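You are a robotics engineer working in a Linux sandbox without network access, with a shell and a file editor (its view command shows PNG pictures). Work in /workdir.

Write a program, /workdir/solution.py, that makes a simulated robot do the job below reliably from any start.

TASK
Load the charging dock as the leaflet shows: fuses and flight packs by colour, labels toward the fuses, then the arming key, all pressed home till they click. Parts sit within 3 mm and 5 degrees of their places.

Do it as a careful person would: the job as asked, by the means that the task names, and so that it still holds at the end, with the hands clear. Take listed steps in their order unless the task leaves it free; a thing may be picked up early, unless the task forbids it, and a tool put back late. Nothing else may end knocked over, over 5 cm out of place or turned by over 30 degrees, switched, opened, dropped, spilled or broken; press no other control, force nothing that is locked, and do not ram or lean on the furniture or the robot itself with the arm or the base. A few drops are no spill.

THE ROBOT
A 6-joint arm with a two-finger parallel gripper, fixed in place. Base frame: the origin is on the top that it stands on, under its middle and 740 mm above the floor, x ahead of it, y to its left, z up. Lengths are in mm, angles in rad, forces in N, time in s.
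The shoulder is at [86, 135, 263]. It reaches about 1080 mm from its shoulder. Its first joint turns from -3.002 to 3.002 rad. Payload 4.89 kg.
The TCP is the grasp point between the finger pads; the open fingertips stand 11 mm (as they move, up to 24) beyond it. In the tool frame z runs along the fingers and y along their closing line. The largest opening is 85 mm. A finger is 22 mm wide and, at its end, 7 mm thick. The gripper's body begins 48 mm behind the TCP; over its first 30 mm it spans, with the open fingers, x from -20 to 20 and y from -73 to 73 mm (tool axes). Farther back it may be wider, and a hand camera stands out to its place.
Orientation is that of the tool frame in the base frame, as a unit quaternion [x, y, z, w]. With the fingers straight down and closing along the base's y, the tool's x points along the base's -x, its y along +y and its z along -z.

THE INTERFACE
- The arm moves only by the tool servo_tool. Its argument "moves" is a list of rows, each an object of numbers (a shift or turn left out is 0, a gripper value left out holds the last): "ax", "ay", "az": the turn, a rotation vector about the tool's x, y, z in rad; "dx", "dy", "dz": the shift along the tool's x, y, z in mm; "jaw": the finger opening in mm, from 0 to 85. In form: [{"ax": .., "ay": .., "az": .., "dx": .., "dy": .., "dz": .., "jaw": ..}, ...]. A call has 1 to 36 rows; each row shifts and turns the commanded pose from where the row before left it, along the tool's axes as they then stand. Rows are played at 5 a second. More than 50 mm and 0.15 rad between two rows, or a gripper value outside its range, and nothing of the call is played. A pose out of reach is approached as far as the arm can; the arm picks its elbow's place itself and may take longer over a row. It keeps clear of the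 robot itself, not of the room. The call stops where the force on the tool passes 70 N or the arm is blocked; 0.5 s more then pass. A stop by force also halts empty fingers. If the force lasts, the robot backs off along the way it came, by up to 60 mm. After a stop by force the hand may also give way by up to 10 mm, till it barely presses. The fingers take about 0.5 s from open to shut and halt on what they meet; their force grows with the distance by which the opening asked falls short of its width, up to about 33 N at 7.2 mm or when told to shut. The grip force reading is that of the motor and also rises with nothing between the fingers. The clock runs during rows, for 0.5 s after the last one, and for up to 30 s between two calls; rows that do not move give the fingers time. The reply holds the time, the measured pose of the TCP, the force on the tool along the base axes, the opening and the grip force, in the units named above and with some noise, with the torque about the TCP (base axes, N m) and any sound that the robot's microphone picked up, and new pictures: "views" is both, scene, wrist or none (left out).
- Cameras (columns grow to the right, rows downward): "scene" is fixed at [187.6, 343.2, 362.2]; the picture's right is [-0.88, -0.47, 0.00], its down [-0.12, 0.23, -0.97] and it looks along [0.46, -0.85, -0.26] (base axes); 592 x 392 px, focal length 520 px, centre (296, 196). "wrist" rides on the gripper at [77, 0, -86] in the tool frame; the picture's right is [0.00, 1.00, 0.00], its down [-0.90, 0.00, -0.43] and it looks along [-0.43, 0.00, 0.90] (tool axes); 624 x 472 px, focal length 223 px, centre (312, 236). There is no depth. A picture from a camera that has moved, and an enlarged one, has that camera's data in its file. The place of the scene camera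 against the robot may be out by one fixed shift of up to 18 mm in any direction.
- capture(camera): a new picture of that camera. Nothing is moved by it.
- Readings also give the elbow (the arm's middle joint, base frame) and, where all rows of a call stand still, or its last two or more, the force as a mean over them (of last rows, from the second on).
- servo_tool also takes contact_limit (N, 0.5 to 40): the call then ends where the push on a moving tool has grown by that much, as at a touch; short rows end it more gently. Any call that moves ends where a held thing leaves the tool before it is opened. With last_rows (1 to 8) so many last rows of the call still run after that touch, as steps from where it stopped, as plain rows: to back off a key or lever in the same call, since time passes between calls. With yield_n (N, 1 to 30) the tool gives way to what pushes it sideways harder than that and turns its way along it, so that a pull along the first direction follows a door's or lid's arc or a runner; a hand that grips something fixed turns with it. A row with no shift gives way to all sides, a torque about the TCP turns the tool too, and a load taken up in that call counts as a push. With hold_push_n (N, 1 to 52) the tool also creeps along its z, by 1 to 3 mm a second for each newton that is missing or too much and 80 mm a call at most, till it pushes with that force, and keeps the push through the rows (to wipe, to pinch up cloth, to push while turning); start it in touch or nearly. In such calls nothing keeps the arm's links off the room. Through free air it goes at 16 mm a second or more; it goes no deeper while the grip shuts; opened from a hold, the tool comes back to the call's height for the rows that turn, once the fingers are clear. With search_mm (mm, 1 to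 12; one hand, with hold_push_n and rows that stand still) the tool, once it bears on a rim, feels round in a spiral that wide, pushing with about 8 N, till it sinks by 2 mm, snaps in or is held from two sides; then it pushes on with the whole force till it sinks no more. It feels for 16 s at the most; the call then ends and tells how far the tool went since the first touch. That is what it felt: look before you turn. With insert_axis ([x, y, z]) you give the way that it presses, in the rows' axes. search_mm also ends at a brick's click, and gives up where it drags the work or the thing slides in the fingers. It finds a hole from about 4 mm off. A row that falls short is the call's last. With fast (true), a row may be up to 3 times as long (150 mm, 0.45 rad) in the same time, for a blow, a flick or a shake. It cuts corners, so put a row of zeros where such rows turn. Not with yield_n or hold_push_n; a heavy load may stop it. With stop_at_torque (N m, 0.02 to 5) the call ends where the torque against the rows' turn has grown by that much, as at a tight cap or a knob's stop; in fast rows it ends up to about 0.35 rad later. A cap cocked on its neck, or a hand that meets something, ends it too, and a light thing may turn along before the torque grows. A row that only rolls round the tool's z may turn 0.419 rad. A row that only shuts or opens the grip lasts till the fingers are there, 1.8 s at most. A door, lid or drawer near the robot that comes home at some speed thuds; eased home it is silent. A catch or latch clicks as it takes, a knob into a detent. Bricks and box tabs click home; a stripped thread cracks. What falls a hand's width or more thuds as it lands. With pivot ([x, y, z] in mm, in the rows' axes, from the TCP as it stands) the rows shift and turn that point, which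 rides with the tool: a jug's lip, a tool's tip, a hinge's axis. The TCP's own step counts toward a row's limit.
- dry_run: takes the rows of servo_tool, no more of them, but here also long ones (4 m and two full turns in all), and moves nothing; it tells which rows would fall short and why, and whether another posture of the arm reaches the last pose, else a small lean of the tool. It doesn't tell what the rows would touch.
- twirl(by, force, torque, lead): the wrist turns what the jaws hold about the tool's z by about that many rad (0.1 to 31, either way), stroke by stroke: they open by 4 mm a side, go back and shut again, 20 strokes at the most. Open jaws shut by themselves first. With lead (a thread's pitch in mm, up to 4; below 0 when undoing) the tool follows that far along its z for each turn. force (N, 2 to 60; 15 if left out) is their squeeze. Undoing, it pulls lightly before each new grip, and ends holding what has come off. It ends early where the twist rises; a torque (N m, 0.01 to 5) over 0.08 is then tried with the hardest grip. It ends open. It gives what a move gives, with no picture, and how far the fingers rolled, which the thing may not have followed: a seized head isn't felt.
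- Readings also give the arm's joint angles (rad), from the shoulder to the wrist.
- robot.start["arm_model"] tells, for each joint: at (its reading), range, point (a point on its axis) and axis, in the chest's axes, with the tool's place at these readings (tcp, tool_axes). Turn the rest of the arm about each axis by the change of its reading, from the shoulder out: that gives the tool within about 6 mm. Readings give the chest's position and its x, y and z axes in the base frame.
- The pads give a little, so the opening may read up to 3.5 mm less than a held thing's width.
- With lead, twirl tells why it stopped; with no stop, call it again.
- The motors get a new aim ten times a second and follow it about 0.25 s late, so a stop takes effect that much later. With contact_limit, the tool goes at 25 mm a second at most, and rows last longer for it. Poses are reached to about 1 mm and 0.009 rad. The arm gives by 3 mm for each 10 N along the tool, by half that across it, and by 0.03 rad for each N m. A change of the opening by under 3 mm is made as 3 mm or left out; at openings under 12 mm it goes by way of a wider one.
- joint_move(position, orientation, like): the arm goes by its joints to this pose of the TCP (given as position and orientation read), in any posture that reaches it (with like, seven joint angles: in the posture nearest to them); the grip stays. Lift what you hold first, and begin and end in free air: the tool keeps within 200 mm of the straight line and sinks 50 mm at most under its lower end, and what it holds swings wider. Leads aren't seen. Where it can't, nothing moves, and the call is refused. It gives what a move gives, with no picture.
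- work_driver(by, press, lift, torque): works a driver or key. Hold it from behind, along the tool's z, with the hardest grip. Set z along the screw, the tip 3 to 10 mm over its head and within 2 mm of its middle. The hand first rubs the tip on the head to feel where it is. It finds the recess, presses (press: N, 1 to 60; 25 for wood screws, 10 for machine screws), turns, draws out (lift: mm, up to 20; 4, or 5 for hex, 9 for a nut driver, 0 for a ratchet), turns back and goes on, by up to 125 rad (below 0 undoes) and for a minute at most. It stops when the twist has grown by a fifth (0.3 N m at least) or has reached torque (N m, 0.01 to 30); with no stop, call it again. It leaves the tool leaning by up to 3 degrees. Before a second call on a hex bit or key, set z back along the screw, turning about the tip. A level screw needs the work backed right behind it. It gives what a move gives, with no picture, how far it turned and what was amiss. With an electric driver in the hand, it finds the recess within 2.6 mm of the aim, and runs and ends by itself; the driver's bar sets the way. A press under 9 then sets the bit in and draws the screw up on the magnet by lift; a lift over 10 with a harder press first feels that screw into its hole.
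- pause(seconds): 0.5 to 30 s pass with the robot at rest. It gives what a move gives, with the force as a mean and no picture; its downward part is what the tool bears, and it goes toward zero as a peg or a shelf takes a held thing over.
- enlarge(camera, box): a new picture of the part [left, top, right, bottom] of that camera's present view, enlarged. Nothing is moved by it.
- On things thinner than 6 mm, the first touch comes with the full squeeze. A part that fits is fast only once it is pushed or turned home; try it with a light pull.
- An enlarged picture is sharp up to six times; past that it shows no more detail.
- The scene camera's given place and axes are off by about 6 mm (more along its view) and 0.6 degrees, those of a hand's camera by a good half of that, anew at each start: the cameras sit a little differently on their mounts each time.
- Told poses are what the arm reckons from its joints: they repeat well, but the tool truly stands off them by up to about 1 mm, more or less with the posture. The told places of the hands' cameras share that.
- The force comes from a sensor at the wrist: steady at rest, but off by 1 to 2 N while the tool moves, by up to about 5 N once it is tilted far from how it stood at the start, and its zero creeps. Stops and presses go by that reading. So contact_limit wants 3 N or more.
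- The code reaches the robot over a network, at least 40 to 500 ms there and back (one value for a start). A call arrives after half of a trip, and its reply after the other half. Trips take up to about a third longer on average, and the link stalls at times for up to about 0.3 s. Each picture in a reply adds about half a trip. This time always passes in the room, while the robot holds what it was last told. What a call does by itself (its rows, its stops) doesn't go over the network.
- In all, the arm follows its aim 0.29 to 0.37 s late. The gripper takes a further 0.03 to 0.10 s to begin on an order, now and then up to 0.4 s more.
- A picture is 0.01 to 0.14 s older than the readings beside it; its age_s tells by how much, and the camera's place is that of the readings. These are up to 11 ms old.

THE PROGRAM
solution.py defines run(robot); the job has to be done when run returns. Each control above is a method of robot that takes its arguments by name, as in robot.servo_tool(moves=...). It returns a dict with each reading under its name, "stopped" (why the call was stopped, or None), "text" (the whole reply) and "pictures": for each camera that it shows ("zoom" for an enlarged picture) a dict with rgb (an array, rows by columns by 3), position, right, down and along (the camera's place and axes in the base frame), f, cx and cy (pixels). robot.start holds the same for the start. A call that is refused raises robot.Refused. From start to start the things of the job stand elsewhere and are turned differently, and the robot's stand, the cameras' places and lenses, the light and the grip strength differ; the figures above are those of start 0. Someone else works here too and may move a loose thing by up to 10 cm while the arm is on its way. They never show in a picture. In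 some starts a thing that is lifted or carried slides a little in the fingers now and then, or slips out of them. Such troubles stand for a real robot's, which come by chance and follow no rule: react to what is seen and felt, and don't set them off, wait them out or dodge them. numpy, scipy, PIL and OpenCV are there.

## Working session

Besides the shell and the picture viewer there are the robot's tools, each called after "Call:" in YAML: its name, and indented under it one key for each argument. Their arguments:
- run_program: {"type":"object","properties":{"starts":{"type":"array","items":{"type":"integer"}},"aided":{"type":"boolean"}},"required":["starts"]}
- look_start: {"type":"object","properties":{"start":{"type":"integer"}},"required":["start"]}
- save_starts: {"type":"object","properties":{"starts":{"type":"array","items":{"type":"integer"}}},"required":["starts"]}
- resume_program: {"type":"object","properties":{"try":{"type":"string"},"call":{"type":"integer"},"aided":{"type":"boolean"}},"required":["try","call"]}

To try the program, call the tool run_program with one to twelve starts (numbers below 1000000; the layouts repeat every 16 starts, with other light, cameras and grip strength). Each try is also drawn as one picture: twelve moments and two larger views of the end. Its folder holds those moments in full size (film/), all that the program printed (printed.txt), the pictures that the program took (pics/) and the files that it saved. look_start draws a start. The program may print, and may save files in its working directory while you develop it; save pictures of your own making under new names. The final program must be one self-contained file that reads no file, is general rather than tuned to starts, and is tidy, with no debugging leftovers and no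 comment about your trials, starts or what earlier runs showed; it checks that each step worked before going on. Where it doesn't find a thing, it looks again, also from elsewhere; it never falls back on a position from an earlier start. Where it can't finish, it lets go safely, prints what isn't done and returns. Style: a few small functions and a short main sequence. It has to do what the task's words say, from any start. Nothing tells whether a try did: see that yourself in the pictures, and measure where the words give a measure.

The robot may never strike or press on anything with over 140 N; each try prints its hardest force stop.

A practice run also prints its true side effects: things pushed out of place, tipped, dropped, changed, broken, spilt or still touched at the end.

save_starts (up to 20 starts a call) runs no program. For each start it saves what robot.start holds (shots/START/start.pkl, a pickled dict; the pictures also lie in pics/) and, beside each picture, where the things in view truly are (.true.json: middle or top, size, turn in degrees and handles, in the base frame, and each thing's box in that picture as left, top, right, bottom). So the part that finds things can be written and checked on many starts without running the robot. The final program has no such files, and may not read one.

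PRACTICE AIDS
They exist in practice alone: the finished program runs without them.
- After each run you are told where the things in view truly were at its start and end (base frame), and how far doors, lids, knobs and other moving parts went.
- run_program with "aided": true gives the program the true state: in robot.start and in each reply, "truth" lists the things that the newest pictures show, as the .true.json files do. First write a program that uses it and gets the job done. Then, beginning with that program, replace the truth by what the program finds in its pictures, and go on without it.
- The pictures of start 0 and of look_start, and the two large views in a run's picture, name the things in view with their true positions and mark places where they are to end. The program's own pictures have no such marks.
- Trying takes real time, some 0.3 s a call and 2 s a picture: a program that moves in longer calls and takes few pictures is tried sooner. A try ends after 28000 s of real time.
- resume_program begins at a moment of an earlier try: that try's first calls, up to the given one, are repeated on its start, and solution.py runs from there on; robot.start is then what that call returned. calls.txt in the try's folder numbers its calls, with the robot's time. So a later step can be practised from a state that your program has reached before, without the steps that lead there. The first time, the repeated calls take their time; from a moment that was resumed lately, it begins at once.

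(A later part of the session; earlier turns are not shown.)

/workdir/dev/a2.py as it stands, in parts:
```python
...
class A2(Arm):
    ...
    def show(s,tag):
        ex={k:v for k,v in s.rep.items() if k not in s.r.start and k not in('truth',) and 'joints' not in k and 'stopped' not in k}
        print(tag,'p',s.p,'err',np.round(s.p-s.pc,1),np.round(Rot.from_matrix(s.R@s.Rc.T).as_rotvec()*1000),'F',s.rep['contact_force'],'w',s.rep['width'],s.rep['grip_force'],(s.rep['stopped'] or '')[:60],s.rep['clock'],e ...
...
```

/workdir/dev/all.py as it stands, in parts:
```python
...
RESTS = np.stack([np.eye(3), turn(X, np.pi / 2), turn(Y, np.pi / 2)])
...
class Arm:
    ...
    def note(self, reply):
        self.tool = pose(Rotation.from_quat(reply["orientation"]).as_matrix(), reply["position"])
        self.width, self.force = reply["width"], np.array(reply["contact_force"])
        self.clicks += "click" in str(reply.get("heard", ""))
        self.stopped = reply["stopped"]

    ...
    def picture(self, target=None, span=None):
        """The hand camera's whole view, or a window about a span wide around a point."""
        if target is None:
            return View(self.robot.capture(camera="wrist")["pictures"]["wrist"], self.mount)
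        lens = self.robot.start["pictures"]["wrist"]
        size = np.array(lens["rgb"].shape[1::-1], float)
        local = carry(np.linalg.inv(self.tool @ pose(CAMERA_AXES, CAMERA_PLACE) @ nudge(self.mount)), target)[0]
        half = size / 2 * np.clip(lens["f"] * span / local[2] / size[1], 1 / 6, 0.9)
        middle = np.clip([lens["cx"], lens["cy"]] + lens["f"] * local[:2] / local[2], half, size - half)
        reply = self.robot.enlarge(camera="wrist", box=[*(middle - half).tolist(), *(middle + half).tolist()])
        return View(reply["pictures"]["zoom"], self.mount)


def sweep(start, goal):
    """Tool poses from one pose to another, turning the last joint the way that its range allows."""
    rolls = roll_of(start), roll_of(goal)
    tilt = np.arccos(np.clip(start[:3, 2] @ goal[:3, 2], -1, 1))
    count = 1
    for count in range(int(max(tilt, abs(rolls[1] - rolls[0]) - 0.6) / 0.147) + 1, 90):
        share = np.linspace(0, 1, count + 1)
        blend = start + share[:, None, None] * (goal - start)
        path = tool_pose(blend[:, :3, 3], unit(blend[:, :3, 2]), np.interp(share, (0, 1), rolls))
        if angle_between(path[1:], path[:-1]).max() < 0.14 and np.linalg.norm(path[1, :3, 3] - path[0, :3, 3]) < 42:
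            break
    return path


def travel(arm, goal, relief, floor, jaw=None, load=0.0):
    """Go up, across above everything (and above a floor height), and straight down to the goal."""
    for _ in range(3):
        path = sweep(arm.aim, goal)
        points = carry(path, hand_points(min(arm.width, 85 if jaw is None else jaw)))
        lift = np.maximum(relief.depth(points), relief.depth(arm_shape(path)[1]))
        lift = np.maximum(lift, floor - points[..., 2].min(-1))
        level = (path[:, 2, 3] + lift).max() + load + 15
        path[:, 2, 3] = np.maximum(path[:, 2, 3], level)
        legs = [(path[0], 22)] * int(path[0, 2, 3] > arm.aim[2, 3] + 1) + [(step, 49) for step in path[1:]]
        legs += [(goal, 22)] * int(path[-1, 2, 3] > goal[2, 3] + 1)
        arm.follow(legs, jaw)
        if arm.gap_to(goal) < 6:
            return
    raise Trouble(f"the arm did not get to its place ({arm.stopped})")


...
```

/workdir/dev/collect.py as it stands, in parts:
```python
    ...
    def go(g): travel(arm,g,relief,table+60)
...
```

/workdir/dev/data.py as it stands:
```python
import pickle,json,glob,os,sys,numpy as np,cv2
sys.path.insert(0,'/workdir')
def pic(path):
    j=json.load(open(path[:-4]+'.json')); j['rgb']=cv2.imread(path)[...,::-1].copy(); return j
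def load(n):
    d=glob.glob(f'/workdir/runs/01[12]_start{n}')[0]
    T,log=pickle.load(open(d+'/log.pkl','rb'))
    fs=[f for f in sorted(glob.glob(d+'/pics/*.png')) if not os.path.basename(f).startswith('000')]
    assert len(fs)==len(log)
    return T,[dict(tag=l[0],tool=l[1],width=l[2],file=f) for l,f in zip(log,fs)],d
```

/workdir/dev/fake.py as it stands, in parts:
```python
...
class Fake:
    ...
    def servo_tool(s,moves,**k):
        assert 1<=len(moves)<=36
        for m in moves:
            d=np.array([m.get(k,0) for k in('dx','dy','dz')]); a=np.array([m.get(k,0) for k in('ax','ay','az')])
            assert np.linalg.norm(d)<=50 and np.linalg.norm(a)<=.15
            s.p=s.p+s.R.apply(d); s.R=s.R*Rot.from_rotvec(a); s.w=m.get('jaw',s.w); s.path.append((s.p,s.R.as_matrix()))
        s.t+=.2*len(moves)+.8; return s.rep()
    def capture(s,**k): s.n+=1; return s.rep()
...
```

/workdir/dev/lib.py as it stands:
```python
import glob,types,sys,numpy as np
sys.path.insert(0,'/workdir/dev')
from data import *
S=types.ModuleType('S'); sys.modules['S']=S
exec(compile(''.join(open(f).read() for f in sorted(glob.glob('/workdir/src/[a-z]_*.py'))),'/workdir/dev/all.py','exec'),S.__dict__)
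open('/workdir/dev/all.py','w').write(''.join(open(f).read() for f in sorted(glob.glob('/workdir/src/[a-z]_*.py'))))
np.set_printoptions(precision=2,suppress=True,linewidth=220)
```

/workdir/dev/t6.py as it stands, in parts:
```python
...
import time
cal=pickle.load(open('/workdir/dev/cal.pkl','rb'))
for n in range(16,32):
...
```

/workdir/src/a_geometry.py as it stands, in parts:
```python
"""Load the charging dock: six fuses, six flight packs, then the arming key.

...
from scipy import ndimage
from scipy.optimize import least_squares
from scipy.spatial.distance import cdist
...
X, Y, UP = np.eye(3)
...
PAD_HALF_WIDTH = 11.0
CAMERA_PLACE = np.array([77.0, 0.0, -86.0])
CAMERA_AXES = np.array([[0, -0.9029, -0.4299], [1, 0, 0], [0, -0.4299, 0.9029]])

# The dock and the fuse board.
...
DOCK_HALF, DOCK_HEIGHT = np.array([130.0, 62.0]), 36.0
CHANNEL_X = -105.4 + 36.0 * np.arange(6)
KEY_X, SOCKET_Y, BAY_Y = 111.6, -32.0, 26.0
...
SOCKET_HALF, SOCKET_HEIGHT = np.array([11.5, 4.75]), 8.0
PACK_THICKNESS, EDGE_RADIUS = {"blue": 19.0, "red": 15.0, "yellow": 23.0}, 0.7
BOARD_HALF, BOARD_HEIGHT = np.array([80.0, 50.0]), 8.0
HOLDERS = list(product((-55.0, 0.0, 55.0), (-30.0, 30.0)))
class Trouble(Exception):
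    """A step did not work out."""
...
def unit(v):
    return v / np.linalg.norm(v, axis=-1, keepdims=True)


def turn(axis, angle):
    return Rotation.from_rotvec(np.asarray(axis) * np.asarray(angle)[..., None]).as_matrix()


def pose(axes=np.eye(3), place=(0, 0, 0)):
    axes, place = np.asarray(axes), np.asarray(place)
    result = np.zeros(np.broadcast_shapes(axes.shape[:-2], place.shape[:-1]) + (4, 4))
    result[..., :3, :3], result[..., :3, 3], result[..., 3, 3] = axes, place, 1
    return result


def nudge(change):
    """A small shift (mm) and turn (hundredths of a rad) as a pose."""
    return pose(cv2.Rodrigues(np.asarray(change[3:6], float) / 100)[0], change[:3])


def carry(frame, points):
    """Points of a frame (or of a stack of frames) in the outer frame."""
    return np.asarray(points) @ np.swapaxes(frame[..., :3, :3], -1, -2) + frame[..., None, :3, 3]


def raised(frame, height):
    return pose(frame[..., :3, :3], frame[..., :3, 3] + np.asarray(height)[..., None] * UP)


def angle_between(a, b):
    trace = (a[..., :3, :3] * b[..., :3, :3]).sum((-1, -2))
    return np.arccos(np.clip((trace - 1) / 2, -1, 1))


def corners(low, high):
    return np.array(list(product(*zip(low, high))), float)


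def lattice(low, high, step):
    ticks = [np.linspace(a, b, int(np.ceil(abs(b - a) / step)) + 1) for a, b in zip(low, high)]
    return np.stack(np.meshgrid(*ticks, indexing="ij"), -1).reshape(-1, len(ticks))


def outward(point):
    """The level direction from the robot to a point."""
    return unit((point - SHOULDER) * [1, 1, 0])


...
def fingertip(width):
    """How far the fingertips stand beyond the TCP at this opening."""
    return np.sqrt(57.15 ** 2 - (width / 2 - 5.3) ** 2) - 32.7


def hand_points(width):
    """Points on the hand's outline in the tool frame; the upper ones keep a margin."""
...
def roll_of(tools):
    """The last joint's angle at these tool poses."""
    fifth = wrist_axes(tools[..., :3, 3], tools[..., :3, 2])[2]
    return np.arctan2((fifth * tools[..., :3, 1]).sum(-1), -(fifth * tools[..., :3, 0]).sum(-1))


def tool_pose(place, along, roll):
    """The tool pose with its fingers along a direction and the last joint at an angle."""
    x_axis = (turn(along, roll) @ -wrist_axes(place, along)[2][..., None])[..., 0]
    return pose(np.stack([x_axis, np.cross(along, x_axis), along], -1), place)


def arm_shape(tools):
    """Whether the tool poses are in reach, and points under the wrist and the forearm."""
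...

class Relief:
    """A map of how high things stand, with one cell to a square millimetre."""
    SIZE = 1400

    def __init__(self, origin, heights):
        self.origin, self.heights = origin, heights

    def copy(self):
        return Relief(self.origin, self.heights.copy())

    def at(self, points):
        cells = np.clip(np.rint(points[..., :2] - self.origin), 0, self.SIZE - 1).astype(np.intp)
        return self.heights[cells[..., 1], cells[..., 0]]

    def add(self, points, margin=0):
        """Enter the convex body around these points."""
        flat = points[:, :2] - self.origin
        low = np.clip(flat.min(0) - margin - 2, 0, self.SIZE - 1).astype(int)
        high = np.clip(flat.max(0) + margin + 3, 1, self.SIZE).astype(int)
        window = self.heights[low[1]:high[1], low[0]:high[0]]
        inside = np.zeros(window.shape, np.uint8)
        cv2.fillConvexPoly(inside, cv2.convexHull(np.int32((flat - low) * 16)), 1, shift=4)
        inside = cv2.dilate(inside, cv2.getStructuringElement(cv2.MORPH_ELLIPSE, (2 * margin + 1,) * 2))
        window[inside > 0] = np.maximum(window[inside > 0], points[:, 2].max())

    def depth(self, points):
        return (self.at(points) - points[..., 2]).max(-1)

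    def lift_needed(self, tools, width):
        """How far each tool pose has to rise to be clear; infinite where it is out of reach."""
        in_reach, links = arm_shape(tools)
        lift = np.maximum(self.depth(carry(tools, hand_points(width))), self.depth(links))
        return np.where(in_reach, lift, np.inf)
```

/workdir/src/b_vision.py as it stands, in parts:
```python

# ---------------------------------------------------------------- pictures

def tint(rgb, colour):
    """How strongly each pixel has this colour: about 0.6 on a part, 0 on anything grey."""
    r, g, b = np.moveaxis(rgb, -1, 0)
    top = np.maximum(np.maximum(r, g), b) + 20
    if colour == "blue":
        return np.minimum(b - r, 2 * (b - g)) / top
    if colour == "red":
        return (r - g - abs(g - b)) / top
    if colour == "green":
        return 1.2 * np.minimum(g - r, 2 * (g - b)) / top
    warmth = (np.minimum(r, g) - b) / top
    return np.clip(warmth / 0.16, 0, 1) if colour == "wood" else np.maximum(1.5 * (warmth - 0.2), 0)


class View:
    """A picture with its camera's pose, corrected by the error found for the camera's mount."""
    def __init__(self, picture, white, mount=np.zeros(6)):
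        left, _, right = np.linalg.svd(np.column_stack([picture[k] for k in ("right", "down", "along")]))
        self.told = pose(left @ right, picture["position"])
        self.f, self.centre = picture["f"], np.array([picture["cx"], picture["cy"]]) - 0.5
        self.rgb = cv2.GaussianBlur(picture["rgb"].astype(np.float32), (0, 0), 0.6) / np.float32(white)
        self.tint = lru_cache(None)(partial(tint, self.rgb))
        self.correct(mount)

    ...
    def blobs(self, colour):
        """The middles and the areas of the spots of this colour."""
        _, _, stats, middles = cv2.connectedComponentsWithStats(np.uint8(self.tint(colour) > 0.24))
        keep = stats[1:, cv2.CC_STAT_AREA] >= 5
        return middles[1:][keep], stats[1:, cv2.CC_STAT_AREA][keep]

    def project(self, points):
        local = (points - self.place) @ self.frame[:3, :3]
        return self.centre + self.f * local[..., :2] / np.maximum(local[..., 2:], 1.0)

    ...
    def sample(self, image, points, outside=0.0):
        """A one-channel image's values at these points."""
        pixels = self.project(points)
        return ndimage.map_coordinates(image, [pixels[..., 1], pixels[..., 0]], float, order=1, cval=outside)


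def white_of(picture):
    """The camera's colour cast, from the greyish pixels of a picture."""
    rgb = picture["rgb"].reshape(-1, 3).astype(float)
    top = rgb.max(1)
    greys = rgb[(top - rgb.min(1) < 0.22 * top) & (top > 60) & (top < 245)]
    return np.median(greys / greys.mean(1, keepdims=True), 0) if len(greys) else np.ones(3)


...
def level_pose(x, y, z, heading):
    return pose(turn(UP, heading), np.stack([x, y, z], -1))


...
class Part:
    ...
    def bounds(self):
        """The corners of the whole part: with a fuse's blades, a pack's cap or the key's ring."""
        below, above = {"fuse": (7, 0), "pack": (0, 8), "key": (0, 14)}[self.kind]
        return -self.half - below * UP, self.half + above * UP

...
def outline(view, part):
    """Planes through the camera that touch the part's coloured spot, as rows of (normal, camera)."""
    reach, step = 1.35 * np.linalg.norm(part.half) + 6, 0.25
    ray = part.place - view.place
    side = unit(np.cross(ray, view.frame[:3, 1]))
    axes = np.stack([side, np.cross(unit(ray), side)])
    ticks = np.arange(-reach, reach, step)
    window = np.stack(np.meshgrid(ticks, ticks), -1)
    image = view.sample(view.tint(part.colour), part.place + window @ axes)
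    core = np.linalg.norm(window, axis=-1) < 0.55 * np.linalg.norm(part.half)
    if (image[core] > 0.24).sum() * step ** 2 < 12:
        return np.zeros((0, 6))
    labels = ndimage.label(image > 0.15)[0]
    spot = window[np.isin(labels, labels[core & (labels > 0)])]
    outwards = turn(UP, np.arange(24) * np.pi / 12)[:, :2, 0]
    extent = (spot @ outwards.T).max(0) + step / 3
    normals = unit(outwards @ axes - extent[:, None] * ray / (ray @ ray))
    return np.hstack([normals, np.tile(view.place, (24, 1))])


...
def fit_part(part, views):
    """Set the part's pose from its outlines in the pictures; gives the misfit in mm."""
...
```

```bash
cd /workdir && python3 - <<'EOF'
s=open('src/b_vision.py').read()
s=s.replace('''    return np.clip(warmth / 0.16, 0, 1) if colour == "wood" else np.maximum(1.5 * (warmth - 0.2), 0)
''','''    if colour == "wood":
        return np.clip(warmth / 0.16, 0, 1)
    redness = np.maximum((r - g) / top, np.where(top > 250, 0.16, 0.03))
    return np.maximum(1.55 * warmth - 2 * redness, 0)
''').replace("np.uint8(self.tint(colour) > 0.24)","np.uint8(self.tint(colour) > 0.2)").replace("image[core] > 0.24","image[core] > 0.2")
s+='''

def marks(part, view):
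    """How well a picture shows the blades, the ring, or the cap and label where the part's pose has them."""
    def colours(low, high):
        points = carry(part.frame, lattice(low, high, 1.5))
        return np.array([view.sample(view.rgb[..., i], points).mean() for i in range(3)])

    if part.kind == "key":
        return tint(colours((0, -2, 24), (0, 2, 26)), "red")
    if part.kind == "fuse":
        steps = np.array([colours((edge + inward, 0, -12), (edge + inward, 0, -8)) -
                          colours((edge - inward, 0, -12), (edge - inward, 0, -8))
                          for edge, inward in ((-7.25, 1.2), (-2.25, -1.2), (2.25, 1.2), (7.25, -1.2))])
        return np.clip((steps @ unit(steps.mean(0) + 1e-6)).min() / 30, -0.1, 1)
    facing = max(-unit(view.place - part.place) @ part.frame[:3, 1] - 0.2, 0)
    label = facing * (0.17 - tint(colours((-3, -15, -10), (3, -15, 10)), part.colour))
    return 10 * label - colours((-4, -8, 29), (4, 8, 31)).max() / 100


def orient(part, views, ground):
    """Of the four poses that give the same outline, choose the one that its marks and its footing show."""
    def score(frame):
        trial = Part(part.kind, part.colour, frame)
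        gap = abs(carry(frame, corners(*trial.bounds))[:, 2].min() - ground) * (abs(frame[2, 2]) > 0.8)
        return np.mean([marks(trial, view) for view in views]) - max(gap - 3, 0)

    part.frame = max((part.frame @ pose(turn(axis, np.pi)) for axis in (0 * X, X, Y, UP)), key=score)


def board_in(views, middle, table):
    """The frame of the wooden fuse board's top, or None."""
    ticks = np.arange(-400, 400, 3.0)
    flat = np.stack(np.meshgrid(ticks, ticks), -1)
    cells = np.dstack([flat + middle[:2], np.full(flat.shape[:2], table + BOARD_HEIGHT)])
    woods = [np.where(np.arange(len(view.rgb))[:, None] < view.centre[1] + 20, view.tint("wood"), np.nan)
             for view in views]
    layers = np.array([view.sample(wood, cells, np.nan) for view, wood in zip(views, woods)])
    mosaic = np.nansum(layers, 0) / np.maximum(np.isfinite(layers).sum(0), 1)
    window = lattice((-111, -111), (111, 111), 3).reshape(75, 75, 2)[..., ::-1]
    found = []
    for heading in np.arange(0, np.pi, 0.06):
        beyond = (abs(window @ turn(UP, heading)[:2, :2]) - BOARD_HALF).max(-1)
        inside, around = beyond < 0, (beyond > 2) & (beyond < 12)
        match = cv2.filter2D(mosaic, -1, inside / inside.sum() - around / around.sum())
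        found.append((match.max(), *cells.reshape(-1, 3)[match.argmax(), :2], heading))
    score, *first = max(found)
    if score < 0.35:
        return None
    normals = np.repeat([X, -X, Y, -Y], 25, axis=0)
    rim = (normals + np.cross(UP, normals) * np.tile(np.linspace(-0.9, 0.9, 25), 4)[:, None]) * [*BOARD_HALF, 0]

    def contrast(values, width):
        frame = level_pose(*values[:2], table + BOARD_HEIGHT, values[2] / 60)
        points, outwards = carry(frame, rim), normals @ frame[:3, :3].T
        return sum(np.nansum((((points - view.place) * outwards).sum(1) > 0) *
                             (view.sample(wood, points - width * outwards, np.nan) -
                              view.sample(wood, points + width * outwards, np.nan)))
                   for view, wood in zip(views, woods))

    values = np.array(first) * [1, 1, 60]
    for width in (3.0, 1.0):
        values = minimize(lambda v: -contrast(v, width), values, method="Nelder-Mead",
                          options={"initial_simplex": values + 2 * np.eye(4, 3), "xatol": 0.05, "fatol": 1}).x
    return level_pose(*values[:2], table + BOARD_HEIGHT, values[2] / 60)
'''
open('src/b_vision.py','w').write(s)
s=open('src/a_geometry.py').read()
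s=s.replace('import least_squares','import least_squares, minimize')
open('src/a_geometry.py','w').write(s)
EOF
cat > dev/t7.py <<'EOF'
from lib import *
import time
cal=pickle.load(open('/workdir/dev/cal.pkl','rb')); ims=[]; boards={}; acc=[]
for n in range(16,32):
    T,L,d=load(n); w,dock,mount=cal[n]; table=dock[2,3]-36
    vs=[S.View(pic(l['file']),w,mount) for l in L if l['tag']=='survey']
    parts=[t for t in T if t['name'].split()[-1] in('fuse','pack','key')]; t0=time.time()
    front=np.sign(np.mean([(np.array(t['centre'])-dock[:3,3])@dock[:3,1] for t in parts]))*dock[:3,1]
    b=S.board_in(vs,dock[:3,3]+150*front,table); boards[n]=b
    out=f'{n} {time.time()-t0:.1f} {b[:3,3]} {np.degrees(np.arctan2(b[1,0],b[0,0])):.1f} '
    for t in parts:
        if 'fuse' in t['name'] and t['tilt']==0: out+=str(((np.array(t['centre'])-b[:3,3])@b[:3,:3]))
    g=np.stack(np.meshgrid(np.arange(-95,95.1,.5),np.arange(-65,65.1,.5),[0]),-1)[:,:,0]
    def ortho(z):
        P=S.carry(b,g+[0,0,z]); lay=[]
        for v in vs:
            px=v.project(P).astype(np.float32); im=cv2.remap(v.rgb,px[...,0],px[...,1],cv2.INTER_LINEAR,borderValue=(np.nan,)*3); im[px[...,1]>255]=np.nan; lay.append(im)
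        return np.nanmedian(lay,0)
    ims.append(ortho(0)); acc.append((ims[-1],ortho(8)))
    # orientation
    for i,t in enumerate(T):
        zs=[S.View(pic(l['file']),w,mount) for l in L if l['tag']==('part',i)]
        if not zs: continue
        col=t['name'].split()[0].replace('arming','green'); kind=t['name'].split()[-1]
        p=S.Part(kind,col,S.pose(place=t['centre'])); S.fit_part(p,zs); S.fit_part(p,zs)
        on=(abs((p.place-b[:3,3])@b[:3,:2])<S.BOARD_HALF).all()
        S.orient(p,zs,table+8*on); R=p.frame[:3,:3]; y=np.radians(t['yaw'])
        if kind=='fuse':
            off=(t['centre']-p.place)@-R[:,2]
            m=[np.mean([S.marks(S.Part(kind,col,p.frame@S.pose(S.turn(S.X,a))),v) for v in zs]) for a in (0,np.pi)]
            if off<2 or (m[0]-m[1]<.3 and abs(R[2,2])<.8): out+=f'\n   {t["name"]} {t["tilt"]} off {off:.1f} {np.round(m,2)}'
        else:
            e=(np.degrees(np.arctan2(R[1,0],R[0,0]))-t['yaw']+180)%360-180
            if R[2,2]<.9 or (abs(e)>3 and (kind=='pack' or abs(e)<177)): out+=f'\n   {t["name"]} {R[2,2]:.1f} yaw err {e:.0f}'
    print(out)
pickle.dump(boards,open('/workdir/dev/boards.pkl','wb'))
A=np.vstack([np.hstack(ims[i:i+4]) for i in range(0,16,4)])
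M=np.nanmedian(np.array(acc),0); M=np.hstack([cv2.resize(m,None,fx=2,fy=2) for m in M])
cv2.imwrite('/workdir/v/a.png',np.uint8(np.clip(np.nan_to_num(np.vstack([A,M])),0,255))[...,::-1]); np.save('/workdir/dev/bm.npy',np.nanmedian(np.array(acc),0))
EOF
python3 dev/t7.py 2>&1 | grep -v -i warn
```

```text
16 0.2 [ 480.79 -288.74    7.89] 134.9 
   blue fuse 90 off 2.7 [-0.05 -0.08]
17 0.2 [ 621.82 -148.48    7.36] 134.9 [54.61 24.41 11.64]
18 0.2 [596.12 -15.55   7.85] -0.1 
   blue fuse 90 off 3.6 [ 0.1  -0.05]
19 0.2 [ 804.15 -304.12  -53.53] 90.0 
   yellow flight pack 1.0 yaw err 4
   yellow fuse 90 off 2.0 [ 0.45 -0.07]
20 0.2 [645.31  45.49   7.64] 0.0 [-0.29 24.51 11.36]
   blue flight pack 1.0 yaw err -5
   blue fuse 0 off 1.9 [0.02 0.03]
21 0.2 [594.62  83.53   6.54] -0.2 
22 0.2 [594.69  -5.02   7.5 ] -0.0 
   red fuse 90 off -3.4 [-0.04 -0.08]
   blue fuse 90 off 3.8 [ 0.24 -0.05]
23 0.2 [ 815.49 -305.32  -52.29] 90.1 
   blue flight pack 1.0 yaw err 9
   red fuse 116 off 1.8 [ 0.29 -0.1 ]
24 0.2 [595.13  95.54   7.05] -0.1 
25 0.2 [ 814.67 -304.63  -52.86] 90.1 [-55.39 -25.27  11.86][ 54.61 -25.38  11.86]
26 0.2 [645.17 145.07   7.62] 1.0 
   yellow fuse 90 off 3.1 [-0.04 -0.1 ]
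27 0.2 [ 558.08 -212.25    7.34] 134.9 
28 0.2 [ 346.38 -353.22    7.86] 135.0 [-55.44 -24.64  11.14][-55.44  34.76  11.14]
29 0.2 [594.55  95.88   7.75] -0.3 [-54.65  23.88  11.25]
   blue flight pack 1.0 yaw err -6
   yellow fuse 90 off -3.0 [-0.1 -0.1]
30 0.2 [ 805.79 -305.59  -52.71] 90.0 [ 0.6  25.79 11.71]
   blue flight pack 1.0 yaw err 19
   yellow flight pack 1.0 yaw err 38
   blue fuse 0 off 2.0 [-0.05  0.  ]
31 0.2 [694.07  -5.08   6.78] -0.2 
   red fuse 90 off 4.4 [-0.07 -0.1 ]
   yellow flight pack 1.0 yaw err 154
   red fuse 90 off 1.9 [ 0.79 -0.1 ]
```

View /workdir/v/a.png

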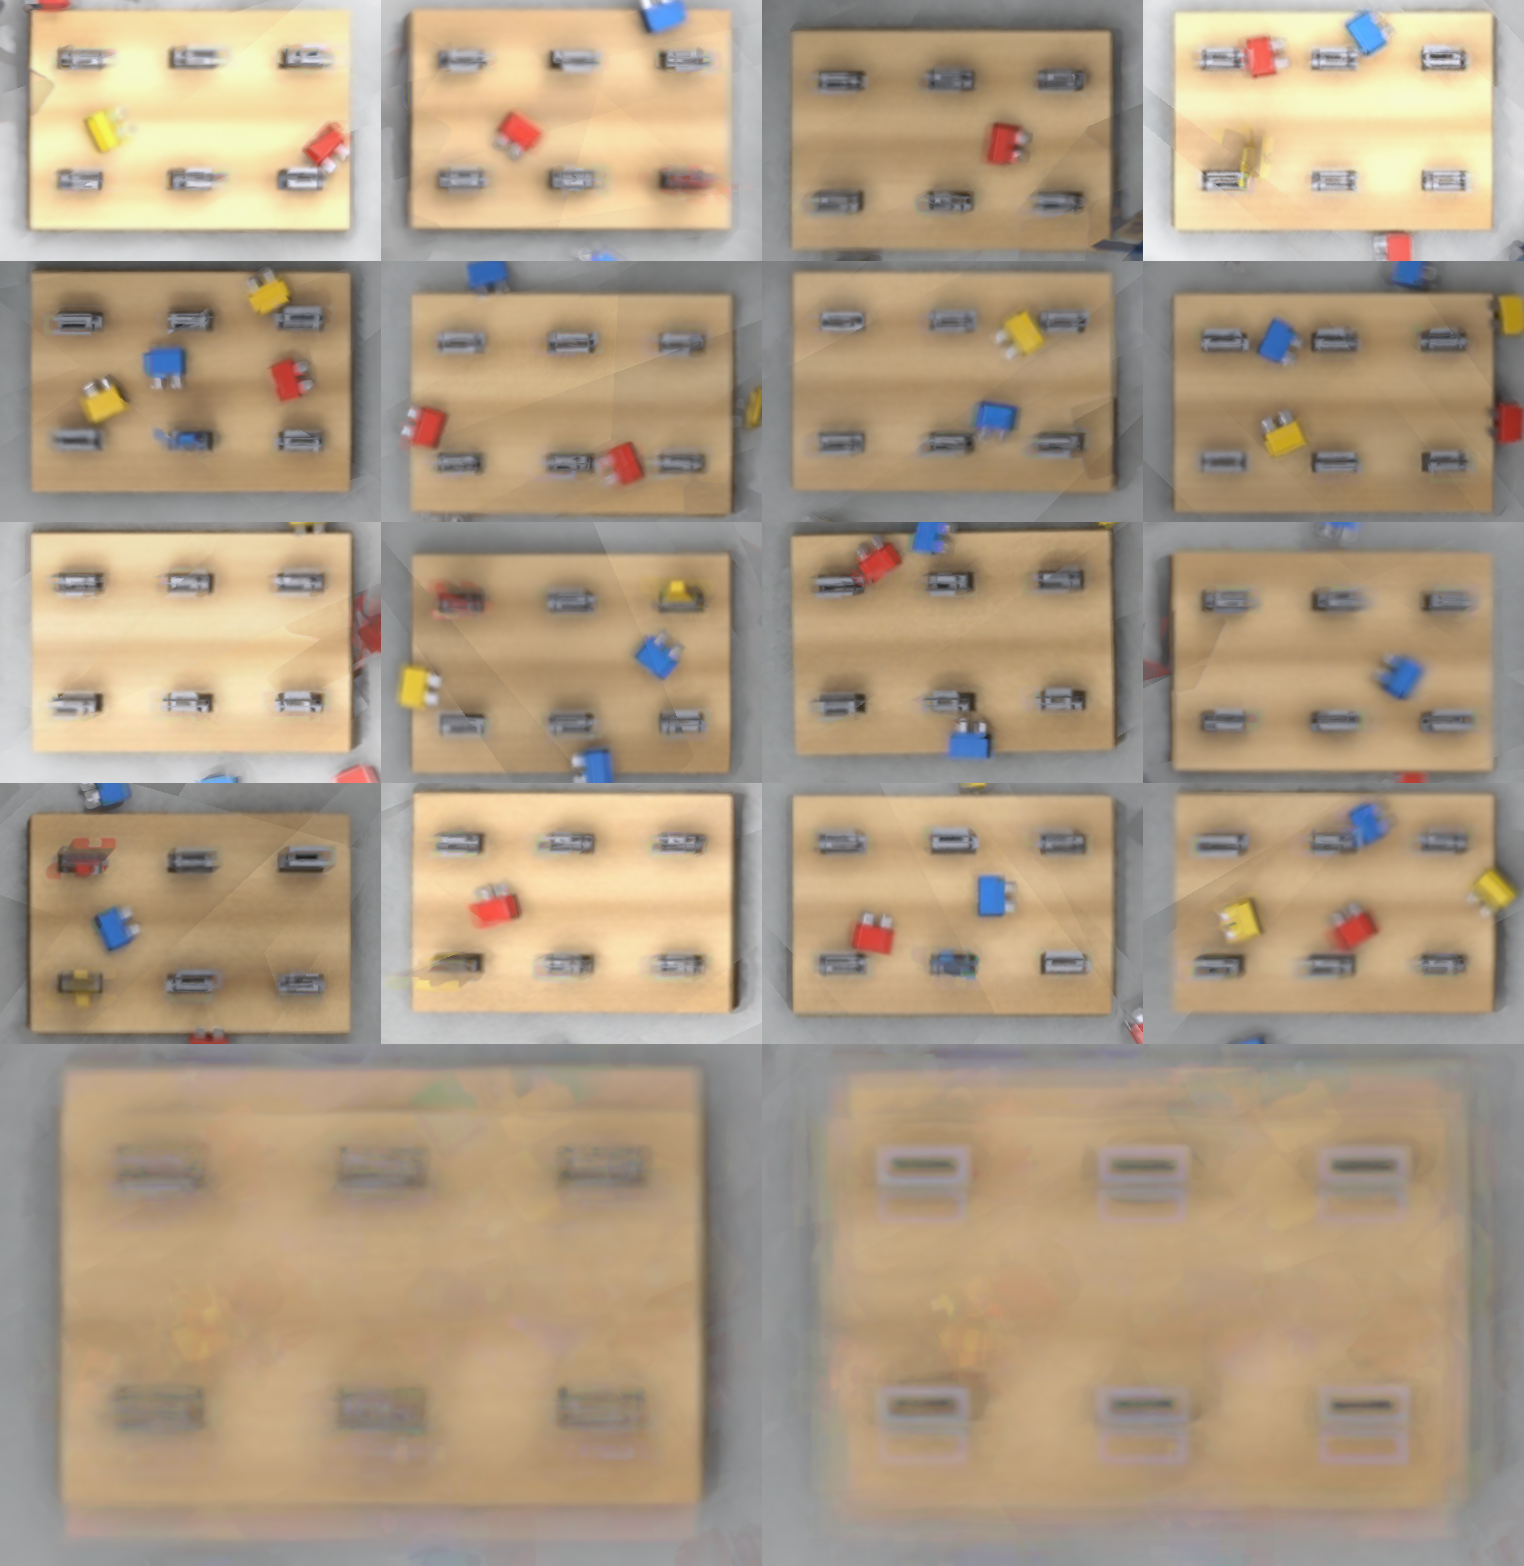

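```bash
cd /workdir && sed -i 's/np.array(\[80.0, 50.0\])/np.array([80.0, 55.0])/' src/a_geometry.py && python3 - <<'EOF'
s=open('src/b_vision.py').read()
a=s.index('        steps = np.array([colours((edge'); b=s.index('    facing = max(-unit')
s=s[:a]+'''        edges = [((x, 0, -12), (x, 0, -8), X) for x in (-7.25, -2.25, 2.25, 7.25)]
        edges += [((x - 1.5, 0, -13), (x + 1.5, 0, -13), UP) for x in (-4.75, 4.75)]
        steps = []
        for start, end, across in edges:
            profile = np.array([colours(start + d * across, end + d * across) for d in np.linspace(-1.2, 1.2, 9)])
            steps.append(abs(profile[2:] - profile[:-2]).max() / (profile.max() + 20))
        return 10 * np.mean(sorted(steps)[:3])
'''+s[b:]
open('src/b_vision.py','w').write(s)
EOF
python3 dev/t7.py 2>&1 | grep -v -i warn; python3 - <<'EOF'
import numpy as np
M=np.load('/workdir/dev/bm.npy'); np.set_printoptions(precision=2,suppress=True,linewidth=250)
w=lambda m:((np.minimum(m[...,0],m[...,1])-m[...,2])/(m.max(-1)+20))
a=w(M[0]); print(a[110:150,20:40].mean(0), a[110:150,340:360].mean(0)); print(a[10:30,120:150].mean(1),a[230:250,120:150].mean(1))
b=w(M[1]); print(b[66:75,160:221].mean(0)); print(b[55:86,175:205].mean(1))
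EOF
```

```text
16 0.2 [ 484.64 -285.      7.89] 134.9 
17 0.2 [ 625.57 -144.68    7.36] 135.3 [54.79 29.31 11.64]
18 0.2 [596.08 -10.6    7.85] -0.2 
19 0.2 [ 809.12 -304.08  -53.53] 90.1 
   yellow flight pack 1.0 yaw err 4
   yellow fuse 90 off 2.0 [3.25 0.06]
20 0.2 [645.27  40.21   7.64] 0.2 [-0.18 29.79 11.36]
   blue flight pack 1.0 yaw err -5
   blue fuse 0 off 1.9 [0.2 0.1]
21 0.2 [594.64  88.77   6.54] -0.1 
22 0.2 [594.69 -10.19   7.5 ] 0.0 
23 0.2 [ 810.14 -305.43  -52.29] 90.0 
   blue flight pack 1.0 yaw err 9
   red fuse 116 off 1.8 [0.78 0.15]
24 0.2 [595.15  90.37   7.05] -0.1 
25 0.2 [ 809.54 -304.59  -52.86] 90.1 [-55.47 -30.35  11.86][ 54.53 -30.56  11.86]
26 0.2 [645.15 139.38   7.62] 0.0 
27 0.2 [ 554.6  -215.83    7.34] 135.0 
28 0.2 [ 342.7  -356.91    7.86] 135.0 [-55.44 -29.82  11.14][-55.42  29.57  11.14]
   red fuse 117 off 3.0 [0.41 0.2 ]
29 0.2 [594.56  90.63   7.75] -0.3 [-54.7   29.12  11.25]
   blue flight pack 1.0 yaw err -6
30 0.2 [ 810.45 -305.67  -52.71] 90.1 [ 0.72 30.45 11.71]
   blue flight pack 1.0 yaw err 19
   yellow flight pack 1.0 yaw err 38
   blue fuse 0 off 2.0 [0.39 0.65]
31 0.2 [694.04 -10.17   6.78] -0.3 
   yellow flight pack 1.0 yaw err 154
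   red fuse 90 off 1.9 [3.1  0.13]
[-0.01 -0.01 -0.01 -0.    0.    0.01  0.02  0.03  0.05  0.08  0.11  0.14  0.15  0.15  0.16  0.17  0.17  0.18  0.18  0.19] [0.19 0.19 0.19 0.19 0.19 0.18 0.18 0.18 0.17 0.16 0.16 0.12 0.14 0.14 0.09 0.07 0.06 0.05 0.04 0.03]
[-0.01 -0.01 -0.01 -0.    0.01  0.01  0.03  0.05  0.08  0.11  0.12  0.14  0.14  0.14  0.15  0.16  0.16  0.17  0.17  0.17] [ 0.18  0.18  0.18  0.18  0.18  0.17  0.16  0.16  0.17  0.14  0.13  0.11  0.08  0.06  0.04  0.02  0.   -0.   -0.01 -0.01]
[ 0.18  0.17  0.16  0.15  0.15  0.13  0.1   0.05  0.02 -0.   -0.03 -0.04 -0.05 -0.05 -0.05 -0.06 -0.06 -0.05 -0.05 -0.04 -0.04 -0.04 -0.03 -0.03 -0.03 -0.03 -0.03 -0.04 -0.03 -0.03 -0.03 -0.04 -0.03 -0.04 -0.04 -0.04 -0.04 -0.04 -0.04 -0.04 -0.04
 -0.04 -0.04 -0.05 -0.05 -0.06 -0.06 -0.07 -0.06 -0.03 -0.01 -0.02  0.    0.03  0.08  0.09  0.14  0.17  0.17  0.18  0.18]
[ 0.17  0.16  0.15  0.13  0.09  0.03 -0.   -0.03 -0.04 -0.06 -0.07 -0.07 -0.05 -0.04 -0.03 -0.04 -0.03 -0.01 -0.04 -0.05 -0.06 -0.06 -0.05 -0.03 -0.01  0.01  0.05  0.07  0.13  0.15  0.16]
```

```bash
cd /workdir && cat > src/c_arm.py <<'EOF'


# ---------------------------------------------------------------- moving and looking

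class Arm:
    """Sends moves, and keeps the latest readings and what is known about the hand's camera."""

    def __init__(self, robot):
        self.robot, self.mount, self.clicks = robot, np.zeros(6), 0
        self.whites = [white_of(robot.start["pictures"]["wrist"])]
        self.note(robot.start)

    def note(self, reply):
        self.tool = pose(Rotation.from_quat(reply["orientation"]).as_matrix(), reply["position"])
        self.width, self.force = reply["width"], np.array(reply["contact_force"])
        self.clicks += "click" in str(reply.get("heard", ""))
        self.stopped = reply["stopped"]

    def follow(self, legs, jaw=None, rest=0, **options):
        """Go straight through (pose, step) legs, then rest for some rows. True if nothing stopped the move."""
        at, rows = self.tool, []
        for goal, step in legs:
            shift = goal[:3, 3] - at[:3, 3]
            spin = Rotation.from_matrix(at[:3, :3].T @ goal[:3, :3]).as_rotvec()
            count = int(max(np.linalg.norm(shift) / step, np.linalg.norm(spin) / 0.147)) + 1
            for _ in range(count):
                values = np.concatenate([shift @ at[:3, :3], spin]) / count
                at = at @ pose(turn(values[3:], 1.0), values[:3])
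                rows.append(dict(zip(("dx", "dy", "dz", "ax", "ay", "az"), values.tolist())))
        rows += [{"dz": 0.0} for _ in range(rest)]
        if jaw is not None:
            rows[0]["jaw"] = float(jaw)
        for first in range(0, len(rows), 36):
            self.note(self.robot.servo_tool(moves=rows[first:first + 36], **options))
            if self.stopped:
                return False
        return True

    def gap_to(self, goal):
        return np.linalg.norm(goal[:3, 3] - self.tool[:3, 3]) + 200 * angle_between(goal, self.tool)

    def grip(self, width):
        self.note(self.robot.servo_tool(moves=[{"jaw": float(width)}]))

    def picture(self, target=None, span=None):
        """The hand camera's whole view, or a window about a span wide around a point."""
        if target is None:
            picture = self.robot.capture(camera="wrist")["pictures"]["wrist"]
            self.whites.append(white_of(picture))
        else:
            lens = self.robot.start["pictures"]["wrist"]
            size = np.array(lens["rgb"].shape[1::-1], float)
            local = carry(np.linalg.inv(self.tool @ CAMERA @ nudge(self.mount)), target)[0]
            half = size / 2 * np.clip(lens["f"] * span / local[2] / size[1], 1 / 6, 0.9)
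            middle = np.clip([lens["cx"], lens["cy"]] + lens["f"] * local[:2] / local[2], half, size - half)
            box = [*(middle - half).tolist(), *(middle + half).tolist()]
            picture = self.robot.enlarge(camera="wrist", box=box)["pictures"]["zoom"]
        return View(picture, np.median(self.whites, 0), self.mount)


def sweep(start, goal):
    """Tool poses from one pose to another, turning the last joint the way that its range allows."""
    for count in range(1, 120):
        share = np.linspace(0, 1, count + 1)
        blend = start + share[:, None, None] * (goal - start)
        path = tool_pose(blend[:, :3, 3], unit(blend[:, :3, 2]), np.interp(share, (0, 1), (roll_of(start), roll_of(goal))))
        if angle_between(path[1:], path[:-1]).max() < 0.14 and np.linalg.norm(path[1, :3, 3] - path[0, :3, 3]) < 40:
            break
    return path


def crossing(start, goal, relief, shape):
    """A level path from over one pose to over another, that is in reach and keeps the shape clear."""
    path = sweep(start, goal)
    for _ in range(40):
        in_reach, links = arm_shape(path)
        lift = np.maximum(relief.depth(carry(path, shape), 12), relief.depth(links)) + 10
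        path[:, 2, 3] = max((path[:, 2, 3] + np.maximum(lift, 0)).max(), start[2, 3])
        far = ~arm_shape(path)[0]
        far[[0, -1]] = False
        if not far.any():
            break
        path[far, :3, 3] -= 5 * outward(path[far, :3, 3])
    return path


def travel(arm, goal, relief, jaw=None, load=np.zeros((0, 3))):
    """Go up, across above everything and straight down to the goal, with a load's points in the tool frame."""
    shape = np.vstack([hand_points(max(arm.width, jaw or 0)), hand_points(min(arm.width, jaw or 85)), load])
    for _ in range(3):
        path = crossing(arm.tool, goal, relief, shape)
        legs = [(path[0], 20)] * int(path[0, 2, 3] > arm.tool[2, 3] + 1) + [(step, 49) for step in path[1:]]
        arm.follow(legs + [(goal, 20)] * int(path[-1, 2, 3] > goal[2, 3] + 1), jaw, rest=2)
        if len(load) and arm.width < 2:
            raise Trouble("the part fell from the fingers")
        if arm.gap_to(goal) < 8:
            return
    raise Trouble(f"the arm did not get to its place ({arm.stopped})")


def slanted(heading, slant):
    """The direction that leans from the vertical toward a heading."""
    return np.stack([np.sin(slant) * np.cos(heading), np.sin(slant) * np.sin(heading), np.cos(slant + 0 * heading)], -1)


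def dome(slants, count):
    return np.vstack([UP, *(slanted(np.arange(count) * 2 * np.pi / count, slant) for slant in slants)])


def viewpoint(relief, targets, side, distance, like):
    """A tool pose, turned much like a given one, whose camera sees the targets from about this side."""
    middle = targets.mean(0)
    sides = dome((0.25, 0.45, 0.65, 0.85, 1.05), 18)
    along = np.repeat(-dome((0.25, 0.5, 0.75), 12), 21, axis=0)
    for side in [side, *sides[np.argsort(-sides @ side)]]:
        if relief.depth(middle + np.arange(12, distance, 3)[:, None] * side) > 0:
            continue
        place = middle + distance * side
        axes = tool_pose(place + 86 * along, along, np.resize(np.linspace(-2.6, 2.6, 21), len(along)))[:, :3, :3]
        axes = np.concatenate([[like[:3, :3]], axes])
        x, y, z = np.moveaxis((targets - place) @ (axes @ CAMERA[:3, :3]), -1, 0)
        axes = axes[((abs(x) < z) & (y > -0.75 * z) & (y < 0.03 * z)).all(1)]
        tools = pose(axes, place - axes @ CAMERA[:3, 3])
        tools = tools[(relief.lift_needed(tools, 85, 12) < -12) & arm_shape(raised(tools, 60))[0]]
        if len(tools):
            return tools[(abs(roll_of(tools) - roll_of(like)) + angle_between(tools, like) + tools[:, 2, 2]).argmin()]
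    raise Trouble("there is no place to look from")
EOF
python3 - <<'EOF'
s=open('/workdir/src/a_geometry.py').read()
s=s.replace('''CAMERA_PLACE = np.array([77.0, 0.0, -86.0])
CAMERA_AXES = np.array([[0, -0.9029, -0.4299], [1, 0, 0], [0, -0.4299, 0.9029]])
''','''CAMERA = np.array([[0, -0.9029, -0.4299, 77], [1, 0, 0, 0], [0, -0.4299, 0.9029, -86], [0, 0, 0, 1]])
''')
a=s.index('class Relief:')
s=s[:a]+'''class Relief:
    """A map of how high things stand, with one cell to a square millimetre."""
    SIZE = 1400

    def __init__(self, origin, heights):
        self.origin, self.heights, self.widened = origin, heights, {0: heights}

    def at(self, points, margin=0):
        """The greatest height within a margin around each point."""
        if margin not in self.widened:
            self.widened[margin] = cv2.dilate(self.heights, disc(margin))
        cells = np.clip(np.rint(points[..., :2] - self.origin), 0, self.SIZE - 1).astype(np.intp)
        return self.widened[margin][cells[..., 1], cells[..., 0]]

    def add(self, points):
        """Enter the convex body around these points."""
        inside = cover(points, self.origin, self.heights.shape)
        self.heights[inside] = np.maximum(self.heights[inside], points[:, 2].max())

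    def depth(self, points, margin=0):
        return (self.at(points, margin) - points[..., 2]).max(-1)

    def lift_needed(self, tools, width, margin=0):
        """How far each tool pose has to rise to be clear; infinite where it is out of reach."""
        in_reach, links = arm_shape(tools)
        lift = np.maximum(self.depth(carry(tools, hand_points(width)), margin), self.depth(links))
        return np.where(in_reach, lift, np.inf)


def disc(radius):
    return cv2.getStructuringElement(cv2.MORPH_ELLIPSE, (2 * radius + 1, 2 * radius + 1))


def cover(points, origin, shape):
    """The cells of a map that lie under the convex body around these points."""
    inside = np.zeros(shape, np.uint8)
    cv2.fillConvexPoly(inside, cv2.convexHull(np.int32((points[:, :2] - origin) * 16)), 1, shift=4)
    return inside > 0
'''
open('/workdir/src/a_geometry.py','w').write(s)
EOF
cat > src/d_plan.py <<'EOF'


# ---------------------------------------------------------------- the bench and what stands on it

@dataclass(eq=False)
class Slot:
    """A place in the dock, with the part that has been pressed home there."""
    kind: str
    channel: int
    colour: str
    filled: bool = False

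    def part(self, dock):
        """The part as it is to sit."""
        part = Part(self.kind, self.colour, dock)
        x = KEY_X if self.kind == "key" else CHANNEL_X[self.channel]
        y, rim = (SOCKET_Y, SOCKET_HEIGHT) if self.kind == "fuse" else (BAY_Y, 0)
        part.frame = dock @ pose(place=[x, y, rim - DEPTH[self.kind] - part.bounds[0][2]])
        return part

    def __str__(self):
        return "the arming key" if self.kind == "key" else f"the {self.colour} {self.kind} of channel {self.channel + 1}"


class Bench:
    """What is known of the table: the dock, the fuse board, the loose parts and the room between them."""

    def __init__(self, dock, colours):
        self.dock, self.front, self.board, self.loose = dock, None, None, []
        self.table = dock[2, 3] - DOCK_HEIGHT
        self.origin = dock[:2, 3] - Relief.SIZE / 2
        self.stands = np.zeros((0, 3))
        self.slots = [Slot(kind, i, colour) for kind in ("fuse", "pack") for i, colour in enumerate(colours)]
        self.slots.append(Slot("key", 6, "green"))

    def fixtures(self):
        """The corners of the dock, the board and their sockets."""
        def block(frame, middle, half, top):
            return carry(frame, corners([*np.subtract(middle, half), top], [*np.add(middle, half), top]))

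        blocks = [block(self.dock, (0, 0), DOCK_HALF, 0)]
        blocks += [block(self.dock, (x, SOCKET_Y), SOCKET_HALF, SOCKET_HEIGHT) for x in CHANNEL_X]
        if self.board is not None:
            blocks += [block(self.board, (0, 0), BOARD_HALF, 0)]
            blocks += [block(self.board, middle, SOCKET_HALF, SOCKET_HEIGHT) for middle in HOLDERS]
        return blocks

    def floor(self):
        """The cells that are known to be table: those between the things that stand or stood on it."""
        return cover(np.vstack([self.stands, *self.fixtures()]), self.origin, (Relief.SIZE, Relief.SIZE))

    def relief(self, without=None):
        """The heights of all things. The ground rises away from them, to the leaflet's height behind the dock."""
        floor = np.uint8(self.floor())
        x, y = np.ogrid[:Relief.SIZE, :Relief.SIZE][::-1] + (self.origin - self.dock[:2, 3])[:, None, None].tolist() if False else self.grid()
        ahead = x * self.front[0] + y * self.front[1]
        near = cv2.distanceTransform(1 - floor, cv2.DIST_L2, 5)
        behind = 2 * (-ahead - DOCK_HALF[1] - 3)
        for stand in self.stands[(self.stands - self.dock[:3, 3]) @ self.front < 0] - self.dock[:3, 3]:
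            behind = np.minimum(behind, 2 * (np.hypot(x - stand[0], y - stand[1]) - 45))
        relief = Relief(self.origin, np.float32(self.table + np.maximum(np.clip(2 * (near - 45), 0, 55), behind)))
        for block in self.fixtures():
            relief.add(block)
        for part in self.loose + [slot.part(self.dock) for slot in self.slots if slot.filled]:
            if part is not without:
                relief.add(carry(part.frame, corners(*part.bounds)))
        return relief

    def grid(self):
        """The map's cells as x and y from the dock's middle."""
        x, y = np.arange(Relief.SIZE, dtype=np.float32) + np.float32(self.origin - self.dock[:2, 3])[:, None]
        return x[None, :], y[:, None]


# ---------------------------------------------------------------- choosing grasps

@dataclass
class Grasps:
    """Tool poses in a part's frame, with the part's width, the opening to come with, and what each costs."""
    tools: np.ndarray
    widths: np.ndarray
    openings: np.ndarray
    costs: np.ndarray

    def __getitem__(self, which):
        return Grasps(self.tools[which], self.widths[which], self.openings[which], self.costs[which])

    def best(self, count):
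        order = np.argsort(self.costs)[:count]
        return self[order[np.isfinite(self.costs[order])]]


def pad_area(part, axis, tools, width):
    """The share of the part's gripped side that lies under the pad, for tool poses in the part's frame."""
    low, high = part.bounds if part.kind == "pack" else (-part.half, part.half)
    share = (lattice((0, 0), (13, 13), 1) + 0.5) / 14
    face = np.insert(share, axis, 0.5, axis=1) * (high - low) + low
    x, _, z = np.moveaxis((face - tools[:, None, :3, 3]) @ tools[:, :3, :3], -1, 0)
    return ((abs(x) < PAD_HALF_WIDTH) & (z < fingertip(width))).mean(1)


def grasps_of(part, relief):
    """The ways to take the part where it lies."""
    low, high = part.bounds
    middle = carry(part.frame, (low + high) / 2)[0]
    top = carry(part.frame, corners(low, high))[:, 2].max()
    depths = {"fuse": (11, 8), "pack": (26, 20), "key": (30, 24)}[part.kind]
    lean, offset, depth = np.array(list(product(np.radians(np.arange(-60, 61, 5)), np.arange(-14, 15, 2), depths))).T
    found = []
    for axis, sign, play in product(range(3), (1, -1), (8, 4)):
        closing, width = sign * part.frame[:3, axis], high[axis] - low[axis]
        if abs(closing[2]) > 0.6 or width > 40:
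            continue
        level = unit(np.cross(UP, closing))
        along = turn(closing, lean) @ np.cross(level, closing)
        tips = middle + offset[:, None] * level + ((top - depth - middle[2]) + PAD_HALF_WIDTH * abs(np.sin(lean)))[:, None] * np.cross(closing, level)
        axes = np.stack([np.cross(closing, along), np.broadcast_to(closing, along.shape), along], -1)
        tools = pose(axes, tips - fingertip(width) * along)
        opening = max(width + play, 14)
        lift = np.maximum(relief.lift_needed(tools, opening, 1), relief.lift_needed(tools, width, 1)) + 0.7
        tools = tools[lift < 12]
        tools[:, :3, 3] += np.maximum(lift[lift < 12], 0)[:, None] * np.cross(closing, level)
        local = np.linalg.inv(part.frame) @ tools
        area = pad_area(part, axis, local, width)
        by_ends = part.kind == "fuse" and axis == 2
        costs = 1 / (area + 0.01) + 3 * (relief.lift_needed(tools, opening, 4) > 0) + (play < 8) + 4 * by_ends
        good = (area > (0.45 if by_ends else 0.16)) & arm_shape(raised(tools, 90))[0]
        costs += (1 + tools[:, 2, 2]) * 2 + 0.1 * abs(roll_of(tools))
        found.append((local[good], np.full(good.sum(), width), np.full(good.sum(), opening), costs[good]))
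    return Grasps(*map(np.concatenate, zip(*found)))


def lifts_at(grasps, frames, relief, margin):
    """For each frame and grasp, how far the hand is from being clear while it holds the part and lets go."""
    lifts = np.zeros((len(frames), len(grasps.costs)))
    for width in set(grasps.widths):
        tools = frames[:, None] @ grasps.tools[grasps.widths == width]
        lift = np.maximum(relief.lift_needed(tools, max(width + 4, 14), margin), relief.lift_needed(tools, width, margin))
        lifts[:, grasps.widths == width] = np.where(arm_shape(raised(tools, 70))[0], lift, np.inf)
    return lifts


def into_slot(grasps, seat, relief):
    """The grasps that can put a part into its seat, with what each then costs, and the seat's frame for each."""
    frames = seat.frame @ pose(turn(UP, np.array([0.0] if seat.kind == "pack" else [0.0, np.pi])))
    upright = -grasps.tools[:, 2, 2]
    grasps = grasps[upright > 0.7]
    fits = lifts_at(grasps, frames, relief, 0) < -0.8
    costs = grasps.costs + 8 * (1 - upright[upright > 0.7]) + 0.1 * abs(roll_of(frames[:, None] @ grasps.tools))
    costs = np.where(fits, costs + (lifts_at(grasps, frames, relief, 3) > 0), np.inf)
    return replace(grasps, costs=costs.min(0)), frames[costs.argmin(0)]


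def resting_places(bench, relief, part, seat):
    """Free spots on the table for the part, best first, each as its frames for all headings."""
    free = bench.floor() & (relief.heights < bench.table + 1)
    room = cv2.distanceTransform(np.uint8(free), cv2.DIST_L2, 5)[::12, ::12]
    spots = np.argwhere(room > 22)
    places = np.column_stack([12 * spots[:, ::-1] + bench.origin, np.full(len(spots), bench.table)])
    way = np.linalg.norm(places - part.place, axis=1) + np.linalg.norm(places - seat.place, axis=1)
    rests = turn(X, np.array([np.pi / 2, -np.pi / 2])) if part.kind == "fuse" else RESTS[:1]
    axes = (turn(UP, np.arange(24) * np.pi / 12)[:, None] @ rests).reshape(-1, 3, 3)
    height = part.half[1 if part.kind == "fuse" else 2]
    for place in places[np.argsort(way - 8 * np.minimum(room[tuple(spots.T)], 50))]:
        yield pose(axes, place + height * UP)


def by_way_of_table(bench, relief, part, seat, grasps):
    """A grasp and a resting frame from which the part can then be taken to its seat."""
    best, second = (np.inf, None, None), None
    bare = Relief(bench.origin, np.full_like(relief.heights, bench.table))
    for tried, frames in enumerate(resting_places(bench, relief, part, seat)):
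        if tried > 60 or tried > 5 and best[1]:
            break
        if second is None:
            second = [into_slot(grasps_of(replace(part, frame=frame), bare), seat, relief)[0] for frame in frames[:2]]
        ...
    return best[1:]
EOF
```

```text
(no output)
```

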